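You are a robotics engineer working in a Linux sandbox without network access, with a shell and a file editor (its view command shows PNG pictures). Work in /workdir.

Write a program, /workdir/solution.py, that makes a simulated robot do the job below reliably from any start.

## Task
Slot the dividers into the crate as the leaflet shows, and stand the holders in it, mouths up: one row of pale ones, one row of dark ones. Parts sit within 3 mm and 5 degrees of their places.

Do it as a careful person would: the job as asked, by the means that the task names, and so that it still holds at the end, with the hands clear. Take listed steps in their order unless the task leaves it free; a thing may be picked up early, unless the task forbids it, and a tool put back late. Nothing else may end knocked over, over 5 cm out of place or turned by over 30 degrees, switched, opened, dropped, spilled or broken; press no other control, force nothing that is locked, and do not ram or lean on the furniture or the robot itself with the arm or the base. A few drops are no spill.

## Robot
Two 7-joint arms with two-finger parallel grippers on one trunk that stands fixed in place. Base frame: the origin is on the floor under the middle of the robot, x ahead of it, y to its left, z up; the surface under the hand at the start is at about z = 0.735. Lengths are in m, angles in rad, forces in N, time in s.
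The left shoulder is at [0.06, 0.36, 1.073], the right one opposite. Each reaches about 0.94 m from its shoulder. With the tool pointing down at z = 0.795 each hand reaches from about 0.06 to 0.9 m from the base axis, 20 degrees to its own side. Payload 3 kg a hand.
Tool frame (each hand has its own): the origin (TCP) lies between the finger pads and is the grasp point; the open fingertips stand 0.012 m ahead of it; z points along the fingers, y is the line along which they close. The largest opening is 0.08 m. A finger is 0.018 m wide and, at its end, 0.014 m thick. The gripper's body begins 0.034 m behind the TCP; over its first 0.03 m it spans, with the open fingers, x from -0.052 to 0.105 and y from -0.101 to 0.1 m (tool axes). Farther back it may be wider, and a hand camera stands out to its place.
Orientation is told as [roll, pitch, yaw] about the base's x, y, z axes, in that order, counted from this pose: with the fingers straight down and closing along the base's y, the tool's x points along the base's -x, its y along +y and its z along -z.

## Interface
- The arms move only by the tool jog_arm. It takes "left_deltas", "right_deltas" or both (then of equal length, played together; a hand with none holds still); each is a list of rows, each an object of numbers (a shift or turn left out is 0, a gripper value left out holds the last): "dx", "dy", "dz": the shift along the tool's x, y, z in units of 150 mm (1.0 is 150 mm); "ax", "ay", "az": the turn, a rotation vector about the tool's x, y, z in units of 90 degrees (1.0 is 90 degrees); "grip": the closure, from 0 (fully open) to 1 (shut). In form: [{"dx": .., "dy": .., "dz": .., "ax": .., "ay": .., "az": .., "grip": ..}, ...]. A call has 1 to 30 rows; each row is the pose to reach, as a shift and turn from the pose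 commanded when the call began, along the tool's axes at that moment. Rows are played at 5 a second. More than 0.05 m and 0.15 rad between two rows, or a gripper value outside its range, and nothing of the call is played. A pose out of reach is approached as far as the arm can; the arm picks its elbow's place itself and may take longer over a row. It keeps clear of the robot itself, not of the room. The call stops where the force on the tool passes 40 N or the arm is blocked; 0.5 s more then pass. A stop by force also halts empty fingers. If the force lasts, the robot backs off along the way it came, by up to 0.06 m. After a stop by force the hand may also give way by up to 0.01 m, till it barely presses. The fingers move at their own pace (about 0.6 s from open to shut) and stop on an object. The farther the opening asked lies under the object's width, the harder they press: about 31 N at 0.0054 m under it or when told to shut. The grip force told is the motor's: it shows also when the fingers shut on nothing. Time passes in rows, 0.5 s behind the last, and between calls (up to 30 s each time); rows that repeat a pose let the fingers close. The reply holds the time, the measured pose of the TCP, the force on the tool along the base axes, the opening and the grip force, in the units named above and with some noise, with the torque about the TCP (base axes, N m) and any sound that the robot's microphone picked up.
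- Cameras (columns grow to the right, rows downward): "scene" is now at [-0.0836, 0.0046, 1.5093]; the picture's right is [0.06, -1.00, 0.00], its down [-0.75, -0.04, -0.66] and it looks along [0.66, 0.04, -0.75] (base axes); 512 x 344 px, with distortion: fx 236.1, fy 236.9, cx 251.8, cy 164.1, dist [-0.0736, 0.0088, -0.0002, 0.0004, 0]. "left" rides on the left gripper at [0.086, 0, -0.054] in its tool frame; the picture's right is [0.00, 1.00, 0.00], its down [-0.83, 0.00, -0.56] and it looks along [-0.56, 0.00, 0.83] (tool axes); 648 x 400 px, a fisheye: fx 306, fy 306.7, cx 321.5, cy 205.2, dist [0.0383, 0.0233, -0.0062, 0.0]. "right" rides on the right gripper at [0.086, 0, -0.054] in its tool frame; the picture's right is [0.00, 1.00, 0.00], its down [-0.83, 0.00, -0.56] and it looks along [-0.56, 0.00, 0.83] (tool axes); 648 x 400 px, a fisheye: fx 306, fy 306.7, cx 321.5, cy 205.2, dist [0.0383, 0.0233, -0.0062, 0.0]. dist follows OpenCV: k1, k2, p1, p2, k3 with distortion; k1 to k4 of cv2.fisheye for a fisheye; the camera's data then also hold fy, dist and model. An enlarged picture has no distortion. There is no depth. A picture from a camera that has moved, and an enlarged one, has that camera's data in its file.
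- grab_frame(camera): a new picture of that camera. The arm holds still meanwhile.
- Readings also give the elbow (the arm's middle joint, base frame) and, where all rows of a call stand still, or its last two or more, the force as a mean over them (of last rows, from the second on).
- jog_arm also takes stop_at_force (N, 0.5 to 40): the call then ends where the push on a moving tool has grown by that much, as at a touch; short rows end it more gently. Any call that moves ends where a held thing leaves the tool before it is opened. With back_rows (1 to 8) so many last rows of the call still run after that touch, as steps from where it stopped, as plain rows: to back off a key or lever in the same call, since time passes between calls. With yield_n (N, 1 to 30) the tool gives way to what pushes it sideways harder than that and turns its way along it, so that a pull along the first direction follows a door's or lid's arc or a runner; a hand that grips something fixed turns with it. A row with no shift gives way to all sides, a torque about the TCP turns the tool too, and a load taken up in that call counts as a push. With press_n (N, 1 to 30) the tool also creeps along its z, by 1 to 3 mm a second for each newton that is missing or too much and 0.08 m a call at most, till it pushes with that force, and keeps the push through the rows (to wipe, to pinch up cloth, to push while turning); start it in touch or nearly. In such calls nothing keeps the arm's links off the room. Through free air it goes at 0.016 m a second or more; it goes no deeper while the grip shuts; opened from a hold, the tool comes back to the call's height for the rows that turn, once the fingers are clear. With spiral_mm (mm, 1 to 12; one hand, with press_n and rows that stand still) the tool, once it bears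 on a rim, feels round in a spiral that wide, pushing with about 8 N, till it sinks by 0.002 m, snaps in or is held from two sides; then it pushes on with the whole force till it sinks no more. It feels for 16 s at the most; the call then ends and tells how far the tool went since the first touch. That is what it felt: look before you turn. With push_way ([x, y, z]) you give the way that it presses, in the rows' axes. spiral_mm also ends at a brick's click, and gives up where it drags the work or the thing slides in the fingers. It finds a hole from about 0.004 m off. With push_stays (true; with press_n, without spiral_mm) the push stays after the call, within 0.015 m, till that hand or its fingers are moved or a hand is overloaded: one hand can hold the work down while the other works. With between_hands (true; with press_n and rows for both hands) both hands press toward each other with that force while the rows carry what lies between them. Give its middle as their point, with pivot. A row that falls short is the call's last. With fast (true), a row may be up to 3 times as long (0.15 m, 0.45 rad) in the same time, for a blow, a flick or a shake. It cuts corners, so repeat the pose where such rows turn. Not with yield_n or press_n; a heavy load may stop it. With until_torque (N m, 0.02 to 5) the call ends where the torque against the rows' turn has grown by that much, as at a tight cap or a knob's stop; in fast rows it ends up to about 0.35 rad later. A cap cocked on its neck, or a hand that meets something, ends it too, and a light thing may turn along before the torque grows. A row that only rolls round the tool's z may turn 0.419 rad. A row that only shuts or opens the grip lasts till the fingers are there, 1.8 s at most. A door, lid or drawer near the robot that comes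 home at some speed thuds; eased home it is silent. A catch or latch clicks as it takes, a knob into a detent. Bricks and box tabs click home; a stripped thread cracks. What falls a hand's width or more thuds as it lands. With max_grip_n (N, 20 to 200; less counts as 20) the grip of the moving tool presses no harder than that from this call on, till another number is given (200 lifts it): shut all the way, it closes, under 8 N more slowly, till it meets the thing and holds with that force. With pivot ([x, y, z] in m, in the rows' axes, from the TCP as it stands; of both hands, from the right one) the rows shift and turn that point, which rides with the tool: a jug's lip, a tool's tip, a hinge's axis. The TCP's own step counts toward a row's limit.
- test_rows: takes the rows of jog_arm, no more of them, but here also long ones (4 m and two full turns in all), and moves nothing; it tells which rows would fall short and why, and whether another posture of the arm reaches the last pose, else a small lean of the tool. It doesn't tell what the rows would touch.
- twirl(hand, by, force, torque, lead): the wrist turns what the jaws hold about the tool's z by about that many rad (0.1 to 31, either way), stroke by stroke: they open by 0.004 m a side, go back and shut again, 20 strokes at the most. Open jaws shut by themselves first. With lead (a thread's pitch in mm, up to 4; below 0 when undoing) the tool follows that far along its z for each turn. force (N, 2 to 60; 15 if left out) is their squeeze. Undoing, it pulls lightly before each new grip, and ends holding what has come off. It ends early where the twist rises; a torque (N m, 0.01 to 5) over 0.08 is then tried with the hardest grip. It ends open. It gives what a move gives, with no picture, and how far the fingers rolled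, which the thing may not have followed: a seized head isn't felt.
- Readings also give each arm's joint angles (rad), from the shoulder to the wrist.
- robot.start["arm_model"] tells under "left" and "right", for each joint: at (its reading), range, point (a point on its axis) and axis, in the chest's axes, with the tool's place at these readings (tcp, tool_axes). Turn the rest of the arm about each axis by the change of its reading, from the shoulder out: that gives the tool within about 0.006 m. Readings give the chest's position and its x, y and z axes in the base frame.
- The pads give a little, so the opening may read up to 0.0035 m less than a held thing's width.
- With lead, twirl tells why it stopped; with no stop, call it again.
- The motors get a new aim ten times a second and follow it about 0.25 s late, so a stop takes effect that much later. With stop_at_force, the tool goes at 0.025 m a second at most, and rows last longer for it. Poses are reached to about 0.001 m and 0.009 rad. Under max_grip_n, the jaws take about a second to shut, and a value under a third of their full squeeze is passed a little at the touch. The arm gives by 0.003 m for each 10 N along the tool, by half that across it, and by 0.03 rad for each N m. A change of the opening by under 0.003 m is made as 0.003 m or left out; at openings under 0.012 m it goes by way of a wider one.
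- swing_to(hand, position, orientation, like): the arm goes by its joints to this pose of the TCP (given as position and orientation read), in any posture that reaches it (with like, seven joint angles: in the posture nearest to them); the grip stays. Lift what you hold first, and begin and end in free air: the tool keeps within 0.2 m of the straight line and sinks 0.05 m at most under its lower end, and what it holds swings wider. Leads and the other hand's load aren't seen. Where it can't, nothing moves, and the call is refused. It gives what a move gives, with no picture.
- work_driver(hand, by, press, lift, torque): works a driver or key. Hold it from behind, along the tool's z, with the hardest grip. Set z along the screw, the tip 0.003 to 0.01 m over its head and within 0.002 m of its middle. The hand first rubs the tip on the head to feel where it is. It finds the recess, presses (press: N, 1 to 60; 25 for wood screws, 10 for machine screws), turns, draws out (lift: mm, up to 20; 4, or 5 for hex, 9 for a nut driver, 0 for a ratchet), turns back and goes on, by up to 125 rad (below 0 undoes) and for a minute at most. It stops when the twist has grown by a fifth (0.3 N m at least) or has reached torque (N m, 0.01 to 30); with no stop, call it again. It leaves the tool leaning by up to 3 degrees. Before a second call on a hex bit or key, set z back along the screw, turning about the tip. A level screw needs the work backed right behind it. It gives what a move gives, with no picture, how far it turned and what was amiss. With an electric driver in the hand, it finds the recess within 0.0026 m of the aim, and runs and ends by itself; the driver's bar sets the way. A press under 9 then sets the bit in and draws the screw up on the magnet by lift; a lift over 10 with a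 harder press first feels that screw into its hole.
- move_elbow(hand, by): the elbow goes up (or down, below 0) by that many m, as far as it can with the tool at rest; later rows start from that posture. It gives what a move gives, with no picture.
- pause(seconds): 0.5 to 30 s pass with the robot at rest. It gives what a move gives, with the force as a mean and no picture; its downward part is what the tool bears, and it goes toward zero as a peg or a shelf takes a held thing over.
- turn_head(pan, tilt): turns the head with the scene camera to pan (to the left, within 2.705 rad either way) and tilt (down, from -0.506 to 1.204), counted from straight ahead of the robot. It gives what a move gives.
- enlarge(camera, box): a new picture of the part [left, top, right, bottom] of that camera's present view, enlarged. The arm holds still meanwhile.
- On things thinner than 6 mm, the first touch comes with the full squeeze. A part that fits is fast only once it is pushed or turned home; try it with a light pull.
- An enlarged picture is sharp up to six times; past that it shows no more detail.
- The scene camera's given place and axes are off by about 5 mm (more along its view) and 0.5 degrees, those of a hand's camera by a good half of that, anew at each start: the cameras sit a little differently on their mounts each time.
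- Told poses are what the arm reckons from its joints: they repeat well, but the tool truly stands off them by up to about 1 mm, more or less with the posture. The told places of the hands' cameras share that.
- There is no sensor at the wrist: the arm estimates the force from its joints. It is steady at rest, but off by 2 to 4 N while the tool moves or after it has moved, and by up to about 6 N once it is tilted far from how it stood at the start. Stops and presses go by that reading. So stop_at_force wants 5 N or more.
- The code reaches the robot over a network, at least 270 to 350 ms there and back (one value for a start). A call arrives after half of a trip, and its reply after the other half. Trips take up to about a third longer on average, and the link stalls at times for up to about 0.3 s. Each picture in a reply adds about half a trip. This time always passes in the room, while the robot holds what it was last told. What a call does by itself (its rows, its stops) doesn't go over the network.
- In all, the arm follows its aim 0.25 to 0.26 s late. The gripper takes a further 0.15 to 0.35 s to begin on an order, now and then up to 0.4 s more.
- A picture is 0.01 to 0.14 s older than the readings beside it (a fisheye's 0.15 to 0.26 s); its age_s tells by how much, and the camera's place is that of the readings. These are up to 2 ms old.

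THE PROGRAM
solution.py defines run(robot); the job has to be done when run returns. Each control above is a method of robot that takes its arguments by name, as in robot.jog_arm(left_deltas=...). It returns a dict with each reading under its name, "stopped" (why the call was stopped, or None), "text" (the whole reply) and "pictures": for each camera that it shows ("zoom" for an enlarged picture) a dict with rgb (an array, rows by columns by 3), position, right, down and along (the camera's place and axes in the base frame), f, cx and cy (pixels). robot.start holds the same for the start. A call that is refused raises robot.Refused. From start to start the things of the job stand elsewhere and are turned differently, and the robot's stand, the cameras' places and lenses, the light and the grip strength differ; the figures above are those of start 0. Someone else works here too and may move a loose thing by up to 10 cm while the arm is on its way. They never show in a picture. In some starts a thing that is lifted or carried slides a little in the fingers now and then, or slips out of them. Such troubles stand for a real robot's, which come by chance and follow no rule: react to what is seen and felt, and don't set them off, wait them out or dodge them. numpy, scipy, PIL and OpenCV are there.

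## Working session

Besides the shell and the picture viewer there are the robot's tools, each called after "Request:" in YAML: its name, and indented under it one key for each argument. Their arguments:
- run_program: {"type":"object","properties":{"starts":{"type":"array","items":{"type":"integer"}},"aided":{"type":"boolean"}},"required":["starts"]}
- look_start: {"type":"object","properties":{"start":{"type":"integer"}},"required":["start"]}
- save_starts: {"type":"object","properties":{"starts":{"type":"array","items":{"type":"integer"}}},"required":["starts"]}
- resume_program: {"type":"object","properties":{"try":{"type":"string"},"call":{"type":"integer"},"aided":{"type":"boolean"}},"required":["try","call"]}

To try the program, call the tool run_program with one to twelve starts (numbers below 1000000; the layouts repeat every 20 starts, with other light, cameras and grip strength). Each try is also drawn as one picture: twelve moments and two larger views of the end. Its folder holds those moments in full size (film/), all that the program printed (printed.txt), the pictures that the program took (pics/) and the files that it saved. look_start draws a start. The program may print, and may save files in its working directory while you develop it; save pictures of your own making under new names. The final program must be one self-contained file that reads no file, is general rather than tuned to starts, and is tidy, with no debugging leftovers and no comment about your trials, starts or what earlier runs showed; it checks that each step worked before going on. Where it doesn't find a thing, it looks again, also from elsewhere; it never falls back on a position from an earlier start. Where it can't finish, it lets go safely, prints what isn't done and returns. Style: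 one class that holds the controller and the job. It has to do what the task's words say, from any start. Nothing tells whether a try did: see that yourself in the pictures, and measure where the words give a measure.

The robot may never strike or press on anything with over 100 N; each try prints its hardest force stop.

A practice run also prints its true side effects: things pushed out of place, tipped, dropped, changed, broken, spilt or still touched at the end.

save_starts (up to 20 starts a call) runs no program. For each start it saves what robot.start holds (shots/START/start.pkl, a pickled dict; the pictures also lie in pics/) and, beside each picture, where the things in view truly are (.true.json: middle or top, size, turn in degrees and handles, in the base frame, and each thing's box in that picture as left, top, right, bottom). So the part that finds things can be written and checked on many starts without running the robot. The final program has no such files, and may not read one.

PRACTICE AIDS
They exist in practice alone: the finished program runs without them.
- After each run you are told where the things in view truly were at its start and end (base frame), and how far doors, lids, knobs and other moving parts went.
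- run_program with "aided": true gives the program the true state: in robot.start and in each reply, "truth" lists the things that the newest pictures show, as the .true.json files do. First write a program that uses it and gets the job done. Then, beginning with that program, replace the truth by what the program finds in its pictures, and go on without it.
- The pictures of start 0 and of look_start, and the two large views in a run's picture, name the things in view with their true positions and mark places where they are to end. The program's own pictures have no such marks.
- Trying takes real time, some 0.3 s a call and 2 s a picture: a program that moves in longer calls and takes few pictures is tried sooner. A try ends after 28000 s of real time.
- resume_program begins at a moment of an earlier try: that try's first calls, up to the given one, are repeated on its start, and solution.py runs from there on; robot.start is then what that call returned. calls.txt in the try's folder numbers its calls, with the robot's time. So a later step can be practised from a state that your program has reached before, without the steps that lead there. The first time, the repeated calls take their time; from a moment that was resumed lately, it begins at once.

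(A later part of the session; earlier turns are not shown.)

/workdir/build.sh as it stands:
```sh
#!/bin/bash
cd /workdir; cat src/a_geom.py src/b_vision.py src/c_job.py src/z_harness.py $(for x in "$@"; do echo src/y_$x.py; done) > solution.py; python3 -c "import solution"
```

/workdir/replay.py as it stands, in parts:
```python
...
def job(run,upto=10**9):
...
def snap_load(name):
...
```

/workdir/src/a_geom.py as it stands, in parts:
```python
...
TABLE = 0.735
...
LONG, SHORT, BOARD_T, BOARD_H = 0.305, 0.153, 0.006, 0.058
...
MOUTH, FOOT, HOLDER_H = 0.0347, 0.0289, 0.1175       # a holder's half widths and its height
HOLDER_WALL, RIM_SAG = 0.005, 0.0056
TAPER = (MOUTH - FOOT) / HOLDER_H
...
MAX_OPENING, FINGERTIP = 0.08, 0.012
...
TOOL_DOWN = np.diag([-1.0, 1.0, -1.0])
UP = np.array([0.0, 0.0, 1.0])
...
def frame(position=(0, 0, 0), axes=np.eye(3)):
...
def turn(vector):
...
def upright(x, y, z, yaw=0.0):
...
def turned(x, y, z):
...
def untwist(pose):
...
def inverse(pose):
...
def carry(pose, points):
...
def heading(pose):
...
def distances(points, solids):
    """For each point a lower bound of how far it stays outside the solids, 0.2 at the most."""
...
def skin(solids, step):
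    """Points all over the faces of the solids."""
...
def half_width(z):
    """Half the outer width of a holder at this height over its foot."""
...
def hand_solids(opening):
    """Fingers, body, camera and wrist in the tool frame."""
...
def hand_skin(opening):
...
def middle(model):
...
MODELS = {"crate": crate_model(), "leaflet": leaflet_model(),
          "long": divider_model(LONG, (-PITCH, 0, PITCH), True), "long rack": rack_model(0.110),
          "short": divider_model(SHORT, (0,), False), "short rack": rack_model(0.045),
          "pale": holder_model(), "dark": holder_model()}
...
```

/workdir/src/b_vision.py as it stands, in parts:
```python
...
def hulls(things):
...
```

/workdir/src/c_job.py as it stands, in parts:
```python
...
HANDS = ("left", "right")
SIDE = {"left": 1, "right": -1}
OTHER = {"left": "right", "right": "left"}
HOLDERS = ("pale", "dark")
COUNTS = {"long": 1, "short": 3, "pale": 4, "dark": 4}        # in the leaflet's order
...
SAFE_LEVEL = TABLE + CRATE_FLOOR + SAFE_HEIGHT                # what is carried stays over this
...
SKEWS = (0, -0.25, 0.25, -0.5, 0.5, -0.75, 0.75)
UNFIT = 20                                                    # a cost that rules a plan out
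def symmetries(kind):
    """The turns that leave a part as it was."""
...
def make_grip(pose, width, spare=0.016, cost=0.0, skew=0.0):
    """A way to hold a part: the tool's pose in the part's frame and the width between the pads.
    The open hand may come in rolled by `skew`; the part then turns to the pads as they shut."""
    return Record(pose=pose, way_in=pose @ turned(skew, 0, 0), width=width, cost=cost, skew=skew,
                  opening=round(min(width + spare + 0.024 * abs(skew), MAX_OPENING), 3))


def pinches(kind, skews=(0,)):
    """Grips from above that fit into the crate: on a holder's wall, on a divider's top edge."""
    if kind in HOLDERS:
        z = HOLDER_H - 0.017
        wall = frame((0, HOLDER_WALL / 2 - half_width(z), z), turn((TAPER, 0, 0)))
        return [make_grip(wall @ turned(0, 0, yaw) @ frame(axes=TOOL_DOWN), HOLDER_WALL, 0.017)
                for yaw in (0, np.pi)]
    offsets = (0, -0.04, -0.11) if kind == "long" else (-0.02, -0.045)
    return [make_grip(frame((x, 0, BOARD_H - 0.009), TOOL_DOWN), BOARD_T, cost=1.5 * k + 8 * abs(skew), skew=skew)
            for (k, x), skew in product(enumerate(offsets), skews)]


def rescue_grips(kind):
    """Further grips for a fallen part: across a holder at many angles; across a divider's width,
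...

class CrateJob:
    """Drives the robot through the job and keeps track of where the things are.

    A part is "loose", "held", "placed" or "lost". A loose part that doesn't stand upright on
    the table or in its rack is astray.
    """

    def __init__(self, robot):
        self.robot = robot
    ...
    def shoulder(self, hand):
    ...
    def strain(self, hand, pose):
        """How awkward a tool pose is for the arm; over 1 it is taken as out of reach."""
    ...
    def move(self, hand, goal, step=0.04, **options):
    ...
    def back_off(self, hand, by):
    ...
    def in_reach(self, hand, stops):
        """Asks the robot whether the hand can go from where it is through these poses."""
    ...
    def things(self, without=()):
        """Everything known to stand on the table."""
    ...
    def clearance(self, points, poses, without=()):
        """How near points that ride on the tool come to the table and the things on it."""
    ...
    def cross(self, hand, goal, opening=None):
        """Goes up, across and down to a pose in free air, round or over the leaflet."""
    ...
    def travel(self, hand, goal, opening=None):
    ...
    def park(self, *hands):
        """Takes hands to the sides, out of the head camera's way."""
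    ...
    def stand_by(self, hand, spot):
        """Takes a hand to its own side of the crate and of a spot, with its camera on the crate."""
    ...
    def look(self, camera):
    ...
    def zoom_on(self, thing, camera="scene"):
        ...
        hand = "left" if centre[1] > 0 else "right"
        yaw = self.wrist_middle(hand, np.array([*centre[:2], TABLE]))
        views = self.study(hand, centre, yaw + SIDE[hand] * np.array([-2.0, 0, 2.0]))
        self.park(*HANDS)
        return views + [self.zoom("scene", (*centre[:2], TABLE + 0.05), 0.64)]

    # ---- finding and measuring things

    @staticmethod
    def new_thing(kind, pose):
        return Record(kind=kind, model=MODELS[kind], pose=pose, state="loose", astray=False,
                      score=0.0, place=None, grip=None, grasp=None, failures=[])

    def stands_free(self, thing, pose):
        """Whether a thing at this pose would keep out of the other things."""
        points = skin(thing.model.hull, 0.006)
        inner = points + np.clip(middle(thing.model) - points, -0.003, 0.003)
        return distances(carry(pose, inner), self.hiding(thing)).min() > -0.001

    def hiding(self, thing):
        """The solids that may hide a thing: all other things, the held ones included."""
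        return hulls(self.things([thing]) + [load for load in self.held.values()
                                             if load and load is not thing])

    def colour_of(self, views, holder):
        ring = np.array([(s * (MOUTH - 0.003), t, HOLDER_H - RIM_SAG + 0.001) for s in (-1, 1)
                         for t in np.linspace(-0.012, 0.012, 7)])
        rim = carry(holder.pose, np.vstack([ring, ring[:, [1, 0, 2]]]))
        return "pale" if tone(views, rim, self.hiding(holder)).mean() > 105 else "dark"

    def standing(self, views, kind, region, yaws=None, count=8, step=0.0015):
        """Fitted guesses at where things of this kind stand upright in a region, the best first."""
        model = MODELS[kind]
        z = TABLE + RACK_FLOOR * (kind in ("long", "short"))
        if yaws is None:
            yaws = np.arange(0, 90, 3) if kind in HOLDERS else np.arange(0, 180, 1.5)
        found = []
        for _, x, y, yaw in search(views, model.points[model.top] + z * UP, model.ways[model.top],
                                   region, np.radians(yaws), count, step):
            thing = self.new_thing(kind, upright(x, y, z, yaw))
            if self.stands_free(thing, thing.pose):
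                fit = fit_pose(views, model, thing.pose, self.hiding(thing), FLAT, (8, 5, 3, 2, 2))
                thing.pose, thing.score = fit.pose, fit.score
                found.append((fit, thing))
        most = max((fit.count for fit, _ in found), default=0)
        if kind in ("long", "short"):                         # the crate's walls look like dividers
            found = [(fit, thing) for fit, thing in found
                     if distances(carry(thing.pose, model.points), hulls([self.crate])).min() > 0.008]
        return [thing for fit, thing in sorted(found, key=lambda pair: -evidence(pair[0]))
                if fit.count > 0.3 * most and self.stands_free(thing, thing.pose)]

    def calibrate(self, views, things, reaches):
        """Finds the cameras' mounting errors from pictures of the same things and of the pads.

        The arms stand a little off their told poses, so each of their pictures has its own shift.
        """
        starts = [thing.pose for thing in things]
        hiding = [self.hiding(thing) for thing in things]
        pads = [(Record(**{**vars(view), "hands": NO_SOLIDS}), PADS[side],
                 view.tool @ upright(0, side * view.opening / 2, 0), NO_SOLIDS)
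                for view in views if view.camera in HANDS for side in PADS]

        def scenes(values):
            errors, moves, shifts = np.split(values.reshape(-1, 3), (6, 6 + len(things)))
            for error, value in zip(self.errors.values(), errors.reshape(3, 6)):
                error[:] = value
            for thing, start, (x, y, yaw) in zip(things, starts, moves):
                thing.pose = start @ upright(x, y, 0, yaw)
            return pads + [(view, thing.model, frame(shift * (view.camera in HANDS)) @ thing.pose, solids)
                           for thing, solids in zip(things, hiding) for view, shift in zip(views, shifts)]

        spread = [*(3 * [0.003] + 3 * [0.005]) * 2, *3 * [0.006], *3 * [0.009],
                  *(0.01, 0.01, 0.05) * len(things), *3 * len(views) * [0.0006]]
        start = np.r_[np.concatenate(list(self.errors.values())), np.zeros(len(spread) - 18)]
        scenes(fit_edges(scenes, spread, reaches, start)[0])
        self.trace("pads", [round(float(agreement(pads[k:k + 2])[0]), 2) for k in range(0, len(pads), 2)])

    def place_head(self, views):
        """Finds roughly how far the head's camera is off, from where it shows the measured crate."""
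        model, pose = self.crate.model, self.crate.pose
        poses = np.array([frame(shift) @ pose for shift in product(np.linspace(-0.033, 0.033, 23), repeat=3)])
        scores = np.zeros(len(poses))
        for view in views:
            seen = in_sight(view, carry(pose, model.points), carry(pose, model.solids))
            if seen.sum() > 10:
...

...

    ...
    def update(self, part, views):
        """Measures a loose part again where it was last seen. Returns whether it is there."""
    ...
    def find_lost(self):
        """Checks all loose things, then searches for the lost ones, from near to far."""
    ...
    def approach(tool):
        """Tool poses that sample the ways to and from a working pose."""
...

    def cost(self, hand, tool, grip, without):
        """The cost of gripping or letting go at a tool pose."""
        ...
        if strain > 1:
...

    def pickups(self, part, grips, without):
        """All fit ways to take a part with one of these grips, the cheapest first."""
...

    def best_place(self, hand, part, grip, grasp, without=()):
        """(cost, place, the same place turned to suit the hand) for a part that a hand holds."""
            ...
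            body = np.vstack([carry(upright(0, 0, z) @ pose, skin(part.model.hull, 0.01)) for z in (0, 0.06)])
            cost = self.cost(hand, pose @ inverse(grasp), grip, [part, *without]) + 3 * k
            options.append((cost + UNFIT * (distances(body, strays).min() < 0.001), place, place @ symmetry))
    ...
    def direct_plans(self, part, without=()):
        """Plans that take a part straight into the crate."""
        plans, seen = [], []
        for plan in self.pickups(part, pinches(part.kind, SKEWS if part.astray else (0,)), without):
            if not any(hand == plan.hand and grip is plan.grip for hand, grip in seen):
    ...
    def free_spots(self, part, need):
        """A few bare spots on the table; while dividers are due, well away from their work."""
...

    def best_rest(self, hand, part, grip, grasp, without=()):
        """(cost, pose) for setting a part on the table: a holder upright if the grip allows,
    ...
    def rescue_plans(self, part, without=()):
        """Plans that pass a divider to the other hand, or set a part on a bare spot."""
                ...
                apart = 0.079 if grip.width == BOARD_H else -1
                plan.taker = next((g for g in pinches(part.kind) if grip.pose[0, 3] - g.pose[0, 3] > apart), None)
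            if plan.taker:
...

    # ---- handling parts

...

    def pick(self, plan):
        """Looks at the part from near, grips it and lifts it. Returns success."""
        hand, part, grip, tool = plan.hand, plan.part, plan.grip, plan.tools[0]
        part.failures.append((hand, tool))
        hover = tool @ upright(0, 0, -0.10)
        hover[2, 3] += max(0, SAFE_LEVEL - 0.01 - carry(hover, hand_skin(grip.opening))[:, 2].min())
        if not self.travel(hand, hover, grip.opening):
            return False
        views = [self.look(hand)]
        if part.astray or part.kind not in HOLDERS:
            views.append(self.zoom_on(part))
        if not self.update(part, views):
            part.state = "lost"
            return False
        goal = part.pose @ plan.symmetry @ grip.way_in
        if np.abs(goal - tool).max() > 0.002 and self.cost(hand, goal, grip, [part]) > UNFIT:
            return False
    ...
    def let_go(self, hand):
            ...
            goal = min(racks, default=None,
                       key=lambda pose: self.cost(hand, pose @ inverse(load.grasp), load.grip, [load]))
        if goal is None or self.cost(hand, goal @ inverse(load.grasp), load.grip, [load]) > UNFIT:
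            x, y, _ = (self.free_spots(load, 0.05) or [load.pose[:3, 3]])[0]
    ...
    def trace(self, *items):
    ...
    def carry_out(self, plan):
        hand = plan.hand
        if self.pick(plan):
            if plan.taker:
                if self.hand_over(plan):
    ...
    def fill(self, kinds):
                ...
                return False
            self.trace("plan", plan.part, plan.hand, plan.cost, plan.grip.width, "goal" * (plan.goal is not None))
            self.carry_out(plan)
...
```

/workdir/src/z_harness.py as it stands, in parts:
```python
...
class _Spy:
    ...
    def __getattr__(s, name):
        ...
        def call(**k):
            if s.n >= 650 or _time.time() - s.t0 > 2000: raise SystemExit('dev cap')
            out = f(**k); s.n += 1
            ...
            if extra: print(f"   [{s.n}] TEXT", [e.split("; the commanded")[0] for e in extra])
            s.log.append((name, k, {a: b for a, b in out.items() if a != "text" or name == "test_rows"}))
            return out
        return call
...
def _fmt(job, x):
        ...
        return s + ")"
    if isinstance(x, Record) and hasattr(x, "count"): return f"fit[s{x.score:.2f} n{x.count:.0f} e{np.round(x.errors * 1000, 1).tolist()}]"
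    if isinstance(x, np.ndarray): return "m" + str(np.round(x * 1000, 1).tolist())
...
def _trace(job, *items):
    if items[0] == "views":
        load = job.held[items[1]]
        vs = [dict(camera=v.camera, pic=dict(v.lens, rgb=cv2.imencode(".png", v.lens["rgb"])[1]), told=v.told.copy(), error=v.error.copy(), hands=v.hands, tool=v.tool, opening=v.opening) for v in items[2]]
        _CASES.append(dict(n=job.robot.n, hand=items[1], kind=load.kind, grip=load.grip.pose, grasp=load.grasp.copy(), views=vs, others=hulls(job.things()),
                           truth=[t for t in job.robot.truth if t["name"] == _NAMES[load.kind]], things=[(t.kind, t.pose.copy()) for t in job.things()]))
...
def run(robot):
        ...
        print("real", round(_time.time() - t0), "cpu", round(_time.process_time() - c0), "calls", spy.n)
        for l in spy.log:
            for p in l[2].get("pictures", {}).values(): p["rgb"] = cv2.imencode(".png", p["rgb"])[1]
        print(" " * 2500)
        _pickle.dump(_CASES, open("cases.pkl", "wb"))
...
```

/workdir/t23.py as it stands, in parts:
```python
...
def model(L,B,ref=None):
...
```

```bash
cd /workdir; cat > t24.py <<'E'
from replay import *
import time
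from itertools import product
for name in sys.argv[1:]:
    j,_=snap_load(name)
    for p in [p for p in j.parts if p.astray and p.state=='loose']:
        print('==',name,p.kind,S.carry(p.pose,S.middle(p.model)).round(3),'x',p.pose[:3,0].round(2),'z',p.pose[:3,2].round(2),[q.kind for q in j.parts if q.state=='loose' and not q.astray and q.kind in('long','short')])
        for label,without in (('as is',[]),('alone',[q for q in j.parts if q.state=='loose' and q is not p])):
            t=time.time(); rows=[]
            for hand,grip,sym in product(S.HANDS,S.pinches(p.kind,S.SKEWS)+S.rescue_grips(p.kind),S.symmetries(p.kind)):
                tool=p.pose@sym@grip.way_in; poses=j.approach(tool)
                st=max(j.strain(hand,poses[k]) for k in (0,3,-1))
                if st<1:
                    room=j.clearance(S.hand_skin(grip.opening),poses,[p,*without])
                    rows.append((room,st,hand,grip))
            rows.sort(key=lambda r:-r[0])
            print(' ',label,len(rows),[(round(r[0]*1000,1),round(float(r[1]),2),r[2][0],(r[3].pose[:3,3]*1000).round().tolist(),r[3].skew) for r in rows[:2]])
            print('    plans',len(j.direct_plans(p,without)),len(j.rescue_plans(p,without)),round(time.time()-t))
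E
python3 t24.py 13s1_0_1 13s1_1_1 13s4_2_1 13s17_2_1 | sed 's/np.float64//g' | cut -c1-220
```

```text
== 13s1_0_1 long [0.415 0.102 0.754] x [-0.23  0.97  0.1 ] z [ 0.97  0.24 -0.02] ['short', 'short', 'short']
  as is 184 [((-5.7), 0.08, 'l', [45.0, 1.0, 29.0], 0.0), ((-5.7), 0.08, 'l', [45.0, 7.0, 29.0], 0.0)]
    plans 0 0 2
  alone 184 [((-5.7), 0.08, 'l', [45.0, 1.0, 29.0], 0.0), ((-5.7), 0.08, 'l', [45.0, 7.0, 29.0], 0.0)]
    plans 0 0 2
== 13s1_1_1 short [ 0.593 -0.228  0.765] x [ 1. -0.  0.] z [-0.   -1.   -0.01] ['short', 'short']
  as is 188 [((-2.2), 0.03, 'r', [0.0, -3.0, 29.0], 0.0), ((-2.2), 0.47, 'r', [0.0, 3.0, 29.0], 0.0)]
    plans 0 0 1
  alone 188 [((21.0), 0.03, 'r', [0.0, -12.0, 29.0], 0.0), ((21.0), 0.47, 'r', [0.0, 12.0, 29.0], 0.0)]
    plans 0 0 1
== 13s4_2_1 short [ 0.586 -0.123  0.754] x [1. 0. 0.] z [ 0.   -0.76  0.65] ['short']
  as is 265 [((3.3), 0.4, 'r', [-20.0, 0.0, 49.0], -0.5), ((-0.5), 0.08, 'r', [-20.0, 0.0, 49.0], 0.5)]
    plans 1 0 1
  alone 265 [((3.3), 0.4, 'r', [-20.0, 0.0, 49.0], -0.5), ((-0.5), 0.08, 'r', [-20.0, 0.0, 49.0], 0.5)]
    plans 1 0 1
== 13s17_2_1 short [ 0.7   -0.345  0.751] x [1. 0. 0.] z [ 0.   -0.85 -0.53] ['short']
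  as is 144 [((2.6), 0.67, 'r', [60.0, 0.0, 9.0], 0.75), ((2.3), 0.08, 'r', [18.0, 0.0, 9.0], -0.75)]
    plans 0 0 1
  alone 144 [((2.6), 0.67, 'r', [60.0, 0.0, 9.0], 0.75), ((2.3), 0.08, 'r', [18.0, 0.0, 9.0], -0.75)]
    plans 0 0 1
```

```bash
cd /workdir; cat > t25.py <<'E'
from replay import *
j,_=snap_load('13s1_1_1')
p=[p for p in j.parts if p.astray and p.state=='loose'][0]
without=[q for q in j.parts if q.state=='loose' and q is not p]
pl=j.pickups(p,S.rescue_grips(p.kind),without)
print(len(pl),[(q.hand,round(q.cost,1),q.grip.pose[0,3]) for q in pl[:24]])
for h in S.HANDS:
    for g in S.pinches('short'): print(h,g.pose[0,3],j.best_place(h,p,g,S.inverse(g.pose),without)[0])
print(j.free_spots(p,0.0965), j.crate.pose[:3,3])
print(np.sort(S.distances(j.spots,j.hiding(p)))[-10:])
E
python3 t25.py | sed 's/np.float64//g'
```

```text
42 [('right', (3.5), (0.0)), ('right', (3.9), (0.0)), ('right', (4.0), (0.0)), ('right', (4.0), (0.0)), ('right', (4.3), (0.0)), ('right', (4.4), (0.0)), ('right', (4.6), (0.0)), ('right', (4.9), (0.0)), ('right', (4.9), (0.0)), ('right', (5.0), (0.0)), ('right', (5.4), (0.0)), ('right', (5.4), (0.0)), ('right', (5.6), (0.0)), ('right', (6.0), (0.0)), ('right', (6.0), (0.0)), ('right', (6.1), (0.0)), ('right', (6.4), (0.0)), ('right', (6.4), (0.0)), ('right', (6.7), (0.0)), ('right', (6.8), (0.0)), ('right', (6.8), (0.0)), ('right', (7.2), (0.0)), ('right', (7.2), (0.0)), ('right', (7.2), (0.0))]
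left -0.02 0.08818749059276813
left -0.045 0.0963446785475519
right -0.02 0.06071069705865658
right -0.045 0.06457485936672401
[] [0.5352 0.1044 0.735 ]
[0.0727 0.0748 0.0748 0.0749 0.0758 0.0762 0.0805 0.0827 0.0836 0.0926]
```

```bash
cd /workdir; python3 - <<'E'
p='src/c_job.py'; s=open(p).read()
def between(a,b,new):
    global s
    i=s.index(a); k=s.index(b,i); s=s[:i]+new+s[k:]
def rep(a,b):
    global s
    assert s.count(a)==1,(a,s.count(a)); s=s.replace(a,b)

between("def pinches(","class CrateJob:",'''def lying(kind):
    """The pose of a part that lies on the floor round the origin, its length along x."""
    if kind in HOLDERS:
        return frame((-HOLDER_H / 2, 0, FOOT), turn((0, np.pi / 2 - TAPER, 0)))
    return frame((0, BOARD_H / 2, BOARD_T / 2), turn((np.pi / 2, 0, 0)))


@lru_cache(None)
def pinches(kind, skews=(0,)):
    """Grips from above that fit into the crate: on a holder's wall, on a divider's top edge."""
    if kind in HOLDERS:
        z = HOLDER_H - 0.017
        wall = frame((0, HOLDER_WALL / 2 - half_width(z), z), turn((TAPER, 0, 0)))
        return [make_grip(wall @ turned(0, 0, yaw) @ frame(axes=TOOL_DOWN), HOLDER_WALL, 0.017)
                for yaw in (0, np.pi)]
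    offsets = (0, -0.04, -0.11, -0.135) if kind == "long" else (-0.02, -0.045, -0.056)
    return [make_grip(frame((x, 0, BOARD_H - 0.009), TOOL_DOWN), BOARD_T, cost=1.5 * k + 8 * abs(skew), skew=skew)
            for (k, x), skew in product(enumerate(offsets), skews)]


@lru_cache(None)
def holder_grips():
    """Grips for moving a holder outside the crate: across it at many angles, or on a wall."""
    grips = []
    for angle, z, depth, yaw in product(np.radians((0, 25, 35, 45, 55, 65, 90, 115, 135)),
                                        (0.03, 0.06, 0.088), (0.028, 0.012), (0, np.pi)):
        back = turn((0, angle, 0))[:, 2]
        spot = z * UP + back * ((MODELS["pale"].hull[0] @ back).max() - z * back[2] - depth)
        if abs(spot[0]) < half_width(spot[2]) - 0.008 and 0.012 < spot[2] < 0.106:
            axes = turn((0, angle, 0)) @ turn((0, 0, yaw)) @ TOOL_DOWN
            grips.append(make_grip(frame(spot, axes), 2 * half_width(spot[2]), cost=0.028 / depth))
    return grips + pinches("pale")


@lru_cache(None)
def passing_grips(kind):
    """Grips on a fallen divider, across its width or on its bottom edge, each with a pinch by
    which the other hand can take it over."""
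    grips = []
    for k, x in enumerate((0.045, 0.08, 0.11, 0.14) if kind == "long" else (0.06, 0.04, 0.02, 0.07)):
        for side, bite, roll, pitch in product((-1, 1), (0.012, 0.0065, 0.0045, 0.0033),
                                               (0, -0.06, 0.06, -0.2, 0.2, -0.33, 0.33), (0, -0.3)):
            axes = np.c_[(1, 0, 0), (0, 0, side), (0, -side, 0)]
            tip = frame((x, side * (BOARD_T / 2 - bite - abs(roll) * BOARD_H / 2 + 0.008 * abs(pitch)),
                         BOARD_H / 2), axes)
            grips.append(make_grip(tip @ turned(roll, pitch, 0) @ upright(0, 0, -FINGERTIP), BOARD_H, 0.009,
                                   0.4 * k + 0.015 / bite + 8 * abs(roll) + 3 * abs(pitch)))
        grips += [make_grip(frame((x, 0, 0.009)), BOARD_T, cost=0.4 * k + 2 + 8 * abs(skew), skew=skew)
                  for skew in SKEWS]
    for grip in grips:
        giver = np.vstack([carry(grip.pose @ upright(0, 0, -back), hand_solids(grip.opening))
                           for back in (0, 0.07)])
        grip.taker = next((pinch for pinch in pinches(kind) if distances(
            carry(pinch.pose, hand_skin(pinch.opening)), giver).min() > 0.01), None)
    return [grip for grip in grips if grip.taker]


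def rescue_grips(kind):
    return holder_grips() if kind in HOLDERS else passing_grips(kind)


''')
rep("    return Record(pose=pose, way_in=pose @ turned(skew, 0, 0), width=width, cost=cost, skew=skew,\n","    return Record(pose=pose, way_in=pose @ turned(skew, 0, 0), width=width, cost=cost, skew=skew, taker=None,\n")

between("    def cost(self, hand, tool, grip, without):","    def best_place(",'''    def cost(self, hand, tool, opening, without):
        """The cost of gripping or letting go at a tool pose."""
        poses = self.approach(tool)
        strain = max(self.strain(hand, poses[k]) for k in (0, 3, -1))
        if strain > 1:
            return 5 * UNFIT + strain
        room = self.clearance(hand_skin(opening), poses[:1], without)
        if room >= 0.003:
            room = min(room, self.clearance(hand_skin(opening), poses[1:], without))
        return strain + (UNFIT - 100 * room + 1 if room < 0.003 else 200 * max(0, 0.012 - room))

    def effort(self, hand, part, tool):
        """A cost that favours the nearer hand, and shuns what has failed on this part before."""
        failed = sum(h == hand and np.allclose(pose, tool, atol=0.02) for h, pose in part.failures)
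        return 2 * np.linalg.norm(tool[:3, 3] - self.shoulder(hand)) + 5 * failed

    def pickups(self, part, pose, grips, without):
        """All fit ways to take a part at this pose with one of these grips, the cheapest first."""
        plans = []
        for grip, symmetry in product(grips, symmetries(part.kind)):
            tool = pose @ symmetry @ grip.way_in
            for hand in HANDS if tool[2, 2] < -0.3 else ():
                cost = grip.cost + self.cost(hand, tool, grip.opening, [part, *without])
                cost += self.effort(hand, part, tool)
                if cost < UNFIT:
                    plans.append(Record(cost=cost, hand=hand, part=part, grip=grip, symmetry=symmetry,
                                        tools=[tool], goal=None))
        return sorted(plans, key=lambda plan: plan.cost)

''')
rep("cost = self.cost(hand, pose @ inverse(grasp), grip, [part, *without]) + 3 * k","cost = self.cost(hand, pose @ inverse(grasp), grip.opening, [part, *without]) + 3 * k")
rep("self.pickups(part, pinches(part.kind, SKEWS if part.astray else (0,)), without)","self.pickups(part, part.pose, pinches(part.kind, SKEWS if part.astray else (0,)), without)")
between("    def best_rest(","    @staticmethod\n    def meeting",'''    def best_rest(self, hand, holder, grip, grasp, without=()):
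        """(cost, pose) for setting a holder on the table: upright if the grip allows, else lying."""
        options = [(5 * UNFIT, None)]
        for way, need, extra in ((np.eye(4), 0.058, 0), (lying(holder.kind), 0.075, 7)):
            rest = min((way @ symmetry for symmetry in symmetries(holder.kind)),
                       key=lambda pose: (pose @ inverse(grasp))[2, 2])
            spots = self.free_spots(holder, need) if (rest @ inverse(grasp))[2, 2] < -0.4 else []
            for (k, (x, y, _)), yaw in product(enumerate(spots), np.radians(np.arange(0, 360, 45))):
                pose = upright(x, y, TABLE, yaw) @ rest
                cost = self.cost(hand, pose @ inverse(grasp), grip.opening, [holder, *without])
                options.append((cost + extra + 0.5 * k + pose[0, 2], pose))
        return min(options, key=lambda option: option[0])

''')
between("    @staticmethod\n    def meeting","    # ---- handling parts",'''    @staticmethod
    def meeting(hand, grip):
        """A divider's pose in mid-air at which this hand's grip and the pinch of the other hand
        both come from their own sides."""
        a, b = grip.pose[:3, 2] * (0, 1, 1), grip.taker.pose[:3, 2]
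        leftward = SIDE[hand] * (b - a) / np.linalg.norm(b - a)
        upward = np.cross((1, 0, 0), leftward)
        upward *= -1 if upward @ (a + b) > 0 else 1
        axes = np.array([np.cross(leftward, upward), leftward, upward])
        return frame((0.48, 0, 1.03) - axes @ (grip.pose[:3, 3] + grip.taker.pose[:3, 3]) / 2, axes)

    def rescue_plans(self, part, without=()):
        """Plans that pass a divider to the other hand, or set a holder on a bare spot."""
        plans = self.pickups(part, part.pose, rescue_grips(part.kind), without)[:24]
        for plan in plans:
            grip, taker = plan.grip, plan.grip.taker
            if taker:
                plan.goal = self.meeting(plan.hand, grip)
                cost = taker.cost + self.best_place(OTHER[plan.hand], part, taker, inverse(taker.pose), without)[0]
            else:
                cost, plan.goal = self.best_rest(plan.hand, part, grip, inverse(grip.pose), without)
            plan.cost += cost
            if plan.cost < UNFIT:
                plan.tools.append(plan.goal @ grip.pose)
        return [plan for plan in plans if plan.cost < UNFIT]

    def way_out(self, part, flat, way, without):
        """The least shift along `way` after which a part that lies flat can be gripped, with the
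        tool's pose for that grip; None if something is in the way or the work area ends."""
        low, high = self.spots.min(0) - 0.03, self.spots.max(0) + 0.03
        tall = hulls(thing for thing in self.things([part, *without]) if "rack" not in thing.kind)
        grips = sorted(rescue_grips(part.kind), key=lambda grip: grip.cost)[:48]
        body = carry(part.pose, skin(part.model.hull, 0.01))
        for shift in np.arange(0.04, 0.21, 0.02)[:, None] * way:
            centre = body.mean(0) + shift
            if (centre < low)[:2].any() or (centre > high)[:2].any() or distances(body + shift, tall).min() < -0.006:
                return None
            plans = self.pickups(part, frame(shift) @ flat, grips, without)
            if plans:
                return shift + 0.01 * way, plans[0].tools[0]
        return None

    def nudge_plans(self, part, without=()):
        """Plans that push a fallen part along its length into the open with the shut fingertips."""
        rest, centre = lying(part.kind), carry(part.pose, middle(part.model))
        size = np.ptp(part.model.hull[0], axis=0)
        along, across = part.pose[:3, :3].T[np.argsort(-size)[:2]]
        flat = upright(*centre[:2], TABLE, np.arctan2(along[1], along[0])) @ rest
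        plans = []
        for sign in (-1, 1) if abs(along[2]) < 0.7 else ():
            way = sign * carry(upright(0, 0, 0, np.arctan2(along[1], along[0])), (1, 0, 0))
            out = self.way_out(part, flat, way, without)
            for hand, offset, bite, yaw, tilt in product(
                    HANDS if out else (), (0, -0.02, 0.02), (0.008, 0.002), np.arange(4) * np.pi / 2,
                    ((0, 0, 0), 0.35 * way, -0.35 * way, 0.35 * np.cross(UP, way))):
                tip = centre - sign * along * size.max() / 2 + offset * across - 0.024 * way - bite * UP
                axes = turn(tilt) @ turn((0, 0, np.arctan2(way[1], way[0]) + yaw)) @ TOOL_DOWN
                start = frame(tip, axes) @ upright(0, 0, -FINGERTIP)
                start[2, 3] += tip[2] - carry(start, hand_skin(0))[:, 2].min()
                stroke = [frame(s * (out[0] + 0.012 * way)) @ start for s in (0, 0.33, 0.67, 1)]
                cost = self.cost(hand, start, 0, without)
                if cost < UNFIT:
                    cost += max(self.cost(hand, tool, 0, [part, *without]) for tool in stroke[1:])
                    cost += 20 * np.linalg.norm(out[0]) + 40 * abs(offset) + 0.003 / bite + 3 * np.linalg.norm(tilt)
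                    plans.append(Record(cost=cost + self.effort(hand, part, start), hand=hand, part=part, grip=None,
                                        tools=[start, stroke[-1], out[1]], goal=frame(out[0]) @ part.pose))
        return [plan for plan in plans if plan.cost < UNFIT]

    def clearing_plans(self, part, planners):
        """Plans that move a loose holder out of the way of a planner's work on this part."""
        holders = [p for p in self.parts if p.kind in HOLDERS and p.state == "loose" and p is not part]
        plans = next(filter(None, (planner(part, holders) for planner in planners)), None)
        if not plans:
            return []
        blocked = []
        for plan in sorted(plans, key=lambda plan: plan.cost)[:12]:
            swept = np.vstack([carry(pose, hand_skin(plan.grip.opening if plan.grip else 0))
                               for tool in plan.tools for pose in self.approach(tool)])
            blocking = [p for p in holders if distances(swept, hulls([p])).min() < 0.005]
            blocked.append((plan.cost + 3 * len(blocking), blocking or [p for p in holders if p.astray]))
        blocking = min(blocked, key=lambda pair: pair[0])[1]
        return ([plan for holder in blocking for plan in self.rescue_plans(holder)]
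                or [plan for holder in blocking if holder.astray for plan in self.nudge_plans(holder)])

    def plans(self, kind):
        """Lists of moves toward placing a part of this kind, from the plainest to the last resort."""
        loose = [part for part in self.parts if part.kind == kind and part.state == "loose"]
        astray, standing = ([part for part in loose if part.astray == flag] for flag in (True, False))
        direct, rescue, nudge = self.direct_plans, self.rescue_plans, self.nudge_plans
        for parts, planners in ((astray, (direct, rescue)), (standing, (direct,)),
                                (astray, (nudge,)), (standing, (rescue,))):
            for planner in planners:
                yield [plan for part in parts for plan in planner(part)]
            yield [plan for part in parts for plan in self.clearing_plans(part, planners)]

    def next_plan(self, kind):
        """The best next move that the arm can reach."""
        for plans in self.plans(kind):
            for plan in sorted(plans, key=lambda plan: plan.cost)[:12]:
                pick, put = plan.tools[:2]
                self.stand_by(OTHER[plan.hand], pick[:3, 3])
                stops = [self.approach(pick)[3], pick, self.approach(pick)[-1], self.approach(put)[-1], put]
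                if self.in_reach(plan.hand, stops):
                    return plan
        return None

''')
rep("self.cost(hand, goal, grip, [part]) > UNFIT","self.cost(hand, goal, grip.opening, [part]) > UNFIT")
s=s.replace("plan.taker","plan.grip.taker")
rep("self.cost(hand, pose @ inverse(load.grasp), load.grip, [load]))","self.cost(hand, pose @ inverse(load.grasp), load.grip.opening, [load]))")
rep("self.cost(hand, goal @ inverse(load.grasp), load.grip, [load]) > UNFIT","self.cost(hand, goal @ inverse(load.grasp), load.grip.opening, [load]) > UNFIT")
rep('''    def pick(self, plan):
        """Looks at the part from near, grips it and lifts it. Returns success."""
        hand, part, grip, tool = plan.hand, plan.part, plan.grip, plan.tools[0]
        part.failures.append((hand, tool))
        hover = tool @ upright(0, 0, -0.10)
        hover[2, 3] += max(0, SAFE_LEVEL - 0.01 - carry(hover, hand_skin(grip.opening))[:, 2].min())
        if not self.travel(hand, hover, grip.opening):
            return False
        views = [self.look(hand)]
        if part.astray or part.kind not in HOLDERS:
            views.append(self.zoom_on(part))
        if not self.update(part, views):
            part.state = "lost"
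            return False
''','''    def hover(self, plan, opening):
        """Brings the hand over a part and measures it from there. Returns whether it is there."""
        hand, part, tool = plan.hand, plan.part, plan.tools[0]
        part.failures.append((hand, tool))
        above = tool @ upright(0, 0, -0.10)
        above[2, 3] += max(0, SAFE_LEVEL - 0.01 - carry(above, hand_skin(opening))[:, 2].min())
        if not self.travel(hand, above, opening):
            return False
        views = [self.look(hand)]
        if part.astray or part.kind not in HOLDERS:
            views.append(self.zoom_on(part))
        if not self.update(part, views):
            part.state = "lost"
        return part.state == "loose"

    def nudge(self, plan):
        """Pushes a part along. Afterwards it has to be found again."""
        hand, part, before = plan.hand, plan.part, plan.part.pose
        if not self.hover(plan, 0) or np.abs(part.pose - before)[:3, 3].max() > 0.005:
            return
        start, end = plan.tools[:2]
        self.move(hand, start @ upright(0, 0, -0.10))
        self.move(hand, start, 0.005, stop_at_force=8)
        self.trace("nudge", untwist(inverse(start) @ self.tool(hand)))
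        if np.linalg.norm(start[:3, 3] - self.tool(hand)[:3, 3]) < 0.003:
            self.move(hand, end, 0.005, stop_at_force=12)
            self.trace("nudged", untwist(inverse(end) @ self.tool(hand)))
            stroke = (end - start)[:3, 3]
            self.move(hand, frame(-0.006 * stroke / np.linalg.norm(stroke)) @ self.aim[hand])
            part.pose = plan.goal
        self.back_off(hand, 0.10)
        part.state = "lost"

    def pick(self, plan):
        """Looks at the part from near, grips it and lifts it. Returns success."""
        hand, part, grip, tool = plan.hand, plan.part, plan.grip, plan.tools[0]
        if not self.hover(plan, grip.opening):
            return False
''')
rep('''        if self.pick(plan):
            if plan.grip.taker:''','''        if plan.grip is None:
            self.nudge(plan)
        elif self.pick(plan):
            if plan.grip.taker:''')
rep('''plan.cost, plan.grip.width, "goal" * (plan.goal is not None))''','''plan.cost, plan.grip)''')
open(p,'w').write(s)

p='src/z_harness.py'; s=open(p).read()
rep('''    if isinstance(x, Record) and hasattr(x, "count")''','''    if isinstance(x, Record) and hasattr(x, "way_in"): return f"grip[{np.round(x.pose[:3,3]*1000).tolist()} z{np.round(x.pose[:3,2],2).tolist()} w{x.width*1000:.0f} sk{x.skew}" + (f" taker{x.taker.pose[0,3]}]" if x.taker else "]")
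    if isinstance(x, Record) and hasattr(x, "count")''')
rep("s.n >= 650 or _time.time() - s.t0 > 2000","s.n >= 750 or _time.time() - s.t0 > 3600")
rep('''            s.log.append((name, k, {a: b for a, b in out.items() if a != "text" or name == "test_rows"}))
''','''            kept = {a: b for a, b in out.items() if a != "text" or name == "test_rows"}
            kept["pictures"] = {c: dict(p, rgb=cv2.imencode(".png", p["rgb"])[1]) for c, p in out.get("pictures", {}).items()}
            s.log.append((name, k, kept))
''')
rep('''        for l in spy.log:
            for p in l[2].get("pictures", {}).values(): p["rgb"] = cv2.imencode(".png", p["rgb"])[1]
''','')
rep('''        load = job.held[items[1]]
''','''        return
        load = job.held[items[1]]
''')
open(p,'w').write(s)
E
./build.sh; cat > t24.py <<'E'
from replay import *
import time
for name in sys.argv[1:]:
    j,_=snap_load(name)
    ALONE=True
    for p in [p for p in j.parts if p.astray and p.state=='loose']:
        print('==',name,p.kind,S.carry(p.pose,S.middle(p.model)).round(3),'x',p.pose[:3,0].round(2),'z',p.pose[:3,2].round(2),[q.kind for q in j.parts if q.state=='loose' and not q.astray and q.kind in('long','short')])
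        keep=j.parts
        j.parts=[q for q in j.parts if q is p or q.kind!=p.kind or q.state!='loose']
        t=time.time()
        for k,pl in enumerate(j.plans(p.kind)):
            if pl:
                q=min(pl,key=lambda q:q.cost)
                print('  stage',k,len(pl),q.hand,q.part.kind,round(q.cost,1),S._fmt(j,q.grip),'tool',q.tools[0][:3,3].round(3),q.tools[0][:3,2].round(2),'to',q.tools[1][:3,3].round(3),round(time.time()-t),'s',flush=True)
        j.parts=keep
E
python3 t24.py 13s1_0_1 13s1_1_1 13s4_2_1 13s17_2_1 012_start8_fallen| sed 's/np.float64//g' | cut -c1-220
```

```text
== 13s1_0_1 long [0.415 0.102 0.754] x [-0.23  0.97  0.1 ] z [ 0.97  0.24 -0.02] ['short', 'short', 'short']
== 13s1_1_1 short [ 0.593 -0.228  0.765] x [ 1. -0.  0.] z [-0.   -1.   -0.01] ['short', 'short']
  stage 1 24 right short 10.0 grip[[20.0, -8.0, 29.0] z[0.0, 1.0, 0.0] w58 sk0.0 taker-0.056] tool [ 0.573 -0.228  0.773] [ 0.    0.01 -1.  ] to [ 0.518 -0.01   1.026] 1 s
  stage 2 24 right pale 1.4 grip[[0.0, -31.0, 100.0] z[0.0, 0.05, -1.0] w5 sk0.0] tool [ 0.626 -0.333  0.836] [ 0.03 -0.04 -1.  ] to [ 0.405 -0.337  0.836] 3 s
  stage 6 24 right pale 1.4 grip[[0.0, -31.0, 100.0] z[0.0, 0.05, -1.0] w5 sk0.0] tool [ 0.626 -0.333  0.836] [ 0.03 -0.04 -1.  ] to [ 0.405 -0.337  0.836] 7 s
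== 13s4_2_1 short [ 0.586 -0.123  0.754] x [1. 0. 0.] z [ 0.   -0.76  0.65] ['short']
  stage 0 1 right short 8.9 grip[[-20.0, 0.0, 49.0] z[0.0, 0.0, -1.0] w6 sk-0.5] tool [ 0.606 -0.139  0.768] [-0.    0.35 -0.94] to [0.582 0.071 0.792] 0 s
  stage 6 32 left dark 1.3 grip[[0.0, -31.0, 100.0] z[0.0, 0.05, -1.0] w5 sk0.0] tool [ 0.373 -0.11   0.836] [ 0.05 -0.   -1.  ] to [0.542 0.417 0.836] 4 s
== 13s17_2_1 short [ 0.7   -0.345  0.751] x [1. 0. 0.] z [ 0.   -0.85 -0.53] ['short']
  stage 1 1 right short 14.5 grip[[70.0, 0.0, 9.0] z[0.0, 0.0, 1.0] w6 sk0.75 taker-0.02] tool [ 0.77  -0.328  0.762] [ 0.   -0.26 -0.97] to [ 0.525 -0.02   1.03 ] 0 s
  stage 6 24 right pale 1.2 grip[[0.0, -31.0, 100.0] z[0.0, 0.05, -1.0] w5 sk0.0] tool [ 0.493 -0.348  0.836] [ 0.04  0.02 -1.  ] to [ 0.459 -0.314  0.836] 4 s
== 012_start8_fallen long [0.39  0.003 0.742] x [ 0.01 -1.   -0.  ] z [-0.99 -0.01 -0.15] ['short', 'short', 'short']
  stage 1 17 left long 8.0 grip[[80.0, -12.0, 29.0] z[0.0, 1.0, 0.0] w58 sk0.0 taker0.0] tool [0.387 0.083 0.753] [ 0.15  0.   -0.99] to [0.44  0.011 1.027] 1 s
```

```bash
cd /workdir; cat > t25.py <<'E'
from replay import *
j,_=snap_load(sys.argv[1])
p=[p for p in j.parts if p.astray and p.state=='loose'][0]
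for t in j.things(): print(t.kind,t.pose[:3,3].round(3),round(np.degrees(S.heading(t.pose))),end='; ')
print(); print(j.spots.min(0),j.spots.max(0))
ow=S.CrateJob.way_out
def w(self,part,flat,way,without):
    r=ow(self,part,flat,way,without); print('way',way.round(2),len(without),r and r[0]); 
    tall = S.hulls(thing for thing in self.things([part, *without]) if "rack" not in thing.kind)
    body = S.carry(part.pose, S.skin(part.model.hull, 0.01))
    print([round(1000*S.distances(body+d*way,tall).min()) for d in np.arange(0,0.2,0.02)])
    return r
S.CrateJob.way_out=w
print(len(j.nudge_plans(p)))
hs=[q for q in j.parts if q.kind in S.HOLDERS]
oc=S.CrateJob.cost; C=[]
def c(self,hand,tool,opening,without):
    r=oc(self,hand,tool,opening,without)
    if opening==0: C.append((r,len(without)))
    return r
S.CrateJob.cost=c
print(len(j.nudge_plans(p,hs)), sorted(C)[:5])
E
python3 t25.py 13s1_0_1| sed 's/np.float64//g'
```

```text
crate [0.535 0.104 0.735] -78; leaflet [0.858 0.083 0.735] -105; long rack [0.386 0.1   0.743] 90; short rack [ 0.591 -0.262  0.743] 0; short rack [ 0.591 -0.206  0.743] 0; short rack [ 0.591 -0.151  0.743] 0; dark [ 0.385 -0.222  0.735] 43; dark [0.559 0.389 0.735] 19; pale [0.593 0.5   0.735] 36; pale [0.686 0.37  0.735] 3; dark [0.389 0.574 0.735] 70; pale [ 0.643 -0.359  0.735] 33; pale [0.383 0.415 0.735] 35; dark [0.716 0.473 0.735] 28; long [0.387 0.095 0.755] 104; short [ 0.59  -0.261  0.743] 0; short [ 0.59  -0.206  0.743] 0; short [ 0.589 -0.151  0.743] 0; 
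[ 0.3831 -0.3596  0.75  ] [0.6431 0.5804 0.75  ]
way [ 0.23 -0.97 -0.  ] 0 None
[0, -1, -1, -1, -1, -1, -1, -1, -1, -1]
way [-0.23  0.97  0.  ] 0 None
[0, 1, 1, 2, 2, 3, 1, -11, -18, -18]
0
way [ 0.23 -0.97 -0.  ] 8 None
[0, -1, -1, -1, -1, -1, -1, -1, -1, -1]
way [-0.23  0.97  0.  ] 8 [-0.0304  0.1264  0.    ]
[0, 1, 1, 2, 2, 3, 4, 4, 5, 5]
0 [((1.3396842751414257), 8), ((1.378924790056247), 8), ((1.3790486703275529), 8), ((1.5951521496335161), 8), ((1.8067902162470868), 8)]
```

```bash
cd /workdir; python3 - <<'E'
p='src/c_job.py'; s=open(p).read()
def between(a,b,new):
    global s
    i=s.index(a); k=s.index(b,i); s=s[:i]+new+s[k:]
def rep(a,b):
    global s
    assert s.count(a)==1,(a,s.count(a)); s=s.replace(a,b)
between("    def way_out(","    def clearing_plans(",'''    def way_out(self, part, flat, way, without):
        """The least shift along `way` after which a part that lies flat can be gripped, with the
        tool's pose for that grip; None if something is in the way or the work area ends."""
        low, high = self.spots.min(0) - 0.03, self.spots.max(0) + 0.03
        tall = hulls(thing for thing in self.things([part, *without]) if "rack" not in thing.kind)
        body = carry(part.pose, skin(part.model.hull, 0.01))
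        for shift in np.arange(0.03, 0.2, 0.025)[:, None] * way:
            centre = (body.mean(0) + shift)[:2]
            if (centre < low[:2]).any() or (centre > high[:2]).any() or distances(body + shift, tall).min() < -0.006:
                return None
            plans = self.pickups(part, frame(shift) @ flat, rescue_grips(part.kind), without)
            if plans and plans[0].cost < UNFIT / 2:
                return shift + 0.012 * way, plans[0].tools[0]
        return None

    def drag_plans(self, part, without=()):
        """Plans that draw a fallen part along its length into the open, under the shut fingertips."""
        size, centre = np.ptp(part.model.hull[0], axis=0), carry(part.pose, middle(part.model))
        x, y, z = part.pose[:3, size.argmax()]
        level = upright(*centre[:2], TABLE, np.arctan2(y, x))
        body, (along, across, _) = carry(part.pose, skin(part.model.hull, 0.004)), level[:3, :3].T
        plans = []
        for way in (along, -along) if abs(z) < 0.7 else ():
            out = self.way_out(part, level @ lying(part.kind), way, without)
            for reach, offset in product((0.8, 0.4, 0) if out else (), (0, -0.016, 0.016)):
                tip = centre + reach * way * size.max() / 2 + offset * across
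                tip[2] = body[np.linalg.norm((body - tip)[:, :2], axis=1) < 0.012, 2].max(initial=-1)
                for hand, yaw, tilt in product(HANDS, np.arange(4) * np.pi / 2, (0, -0.35, 0.35)):
                    axes = level[:3, :3] @ turn((tilt, 0, 0)) @ turn((0, 0, yaw)) @ TOOL_DOWN
                    start = frame(tip, axes) @ upright(0, 0, -FINGERTIP)
                    stroke = [frame(s * out[0]) @ start for s in (0, 0.33, 0.67, 1)]
                    cost = max(self.cost(hand, tool, 0, [part, *without]) for tool in stroke)
                    cost += 20 * np.linalg.norm(out[0]) + 60 * abs(offset) + 4 * abs(tilt) + 2 * abs(reach - 0.4)
                    plans.append(Record(cost=cost + self.effort(hand, part, start), hand=hand, part=part, grip=None,
                                        tools=[start, stroke[-1], out[1]], goal=frame(out[0]) @ part.pose))
        return [plan for plan in plans if plan.cost < UNFIT]

''')
between("    def nudge(","    def pick(",'''    def drag(self, plan):
        """Presses lightly on a part and draws it along. Afterwards it has to be found again."""
        hand, part, before = plan.hand, plan.part, plan.part.pose
        if not self.hover(plan, 0) or np.abs(part.pose - before)[:3, 3].max() > 0.005:
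            return
        start, end = plan.tools[:2]
        self.move(hand, start @ upright(0, 0, -0.10))
        self.move(hand, upright(0, 0, -0.008) @ start, 0.005, stop_at_force=6)
        self.trace("drag", untwist(inverse(start) @ self.tool(hand)))
        if np.linalg.norm(start[:3, 3] - self.tool(hand)[:3, 3]) < 0.015:
            self.move(hand, frame((end - start)[:3, 3]) @ self.aim[hand], 0.006,
                      press_n=7, push_way=(-start[2, :3]).tolist())
            self.aim[hand], part.pose = self.tool(hand), plan.goal
            self.trace("dragged", untwist(inverse(end) @ self.tool(hand)))
        self.back_off(hand, 0.10)
        part.state = "lost"

''')
s=s.replace("nudge_plans","drag_plans").replace("self.nudge(","self.drag(").replace("nudge","drag")
open(p,'w').write(s)
E
cat > src/y_resume.py <<'E'

# dev: goes on from a saved state
def run(robot):
    spy = _Spy(robot); t0 = _time.time(); c0 = _time.process_time()
    d, st, truth, _ = _pickle.load(open(open("/workdir/tmp/resume.txt").read().split()[0], "rb"))
    job = CrateJob.__new__(CrateJob); vars(job).update(d); job.robot = spy; spy.start = st; spy.truth = truth
    for t in [job.crate, *job.fixtures, *job.parts]: t.model = MODELS[t.kind]
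    job.fixtures = [f for f in job.fixtures if f.kind not in COUNTS] + [f for f in job.fixtures if f.kind in COUNTS]
    try:
        targets = [p for p in job.parts if p.state == "lost" or p.state == "loose" and p.astray]
        for _ in range(10):
            if any(p.state == "lost" for p in job.parts) and not job.find_lost():
                job.trace("RESUME not found"); break
            left = [p for p in targets if p.state != "placed"]
            if not left:
                job.trace("RESUME ok"); break
            _pickle.dump(({k: v for k, v in vars(job).items() if k != "robot"}, st, spy.truth, None), open(f"snap_r{spy.n}.pkl", "wb"))
            plan = job.next_plan(left[0].kind)
            if plan is None:
                job.trace("RESUME no plan"); break
            job.trace("plan", plan.part, plan.hand, plan.cost, plan.grip)
            job.carry_out(plan)
        job.park(*HANDS)
    except SystemExit:
        print("DEV CAP")
    finally:
        print("real", round(_time.time() - t0), "cpu", round(_time.process_time() - c0), "calls", spy.n, " " * 2500)
        _pickle.dump((st, spy.log), open("log.pkl", "wb"))
E
./build.sh resume; python3 t24.py 13s1_0_1 13s4_2_1 13s17_2_1| sed 's/np.float64//g' | cut -c1-220; echo /workdir/tmp/snap_13s1_0_1.pkl > tmp/resume.txt
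```

```text
== 13s1_0_1 long [0.415 0.102 0.754] x [-0.23  0.97  0.1 ] z [ 0.97  0.24 -0.02] ['short', 'short', 'short']
  stage 6 24 left pale 1.1 grip[[0.0, -31.0, 100.0] z[0.0, 0.05, -1.0] w5 sk0.0] tool [0.409 0.432 0.836] [-0.04 -0.03 -1.  ] to [0.454 0.42  0.836] 16 s
== 13s4_2_1 short [ 0.586 -0.123  0.754] x [1. 0. 0.] z [ 0.   -0.76  0.65] ['short']
  stage 0 1 right short 8.9 grip[[-20.0, 0.0, 49.0] z[0.0, 0.0, -1.0] w6 sk-0.5] tool [ 0.606 -0.139  0.768] [-0.    0.35 -0.94] to [0.582 0.071 0.792] 0 s
  stage 6 32 left dark 1.3 grip[[0.0, -31.0, 100.0] z[0.0, 0.05, -1.0] w5 sk0.0] tool [ 0.373 -0.11   0.836] [ 0.05 -0.   -1.  ] to [0.542 0.417 0.836] 13 s
== 13s17_2_1 short [ 0.7   -0.345  0.751] x [1. 0. 0.] z [ 0.   -0.85 -0.53] ['short']
  stage 1 1 right short 14.5 grip[[70.0, 0.0, 9.0] z[0.0, 0.0, 1.0] w6 sk0.75 taker-0.02] tool [ 0.77  -0.328  0.762] [ 0.   -0.26 -0.97] to [ 0.525 -0.02   1.03 ] 0 s
  stage 5 99 right short 3.0 None tool [ 0.73  -0.345  0.773] [ 0.  0. -1.] to [ 0.772 -0.345  0.773] 3 s
```

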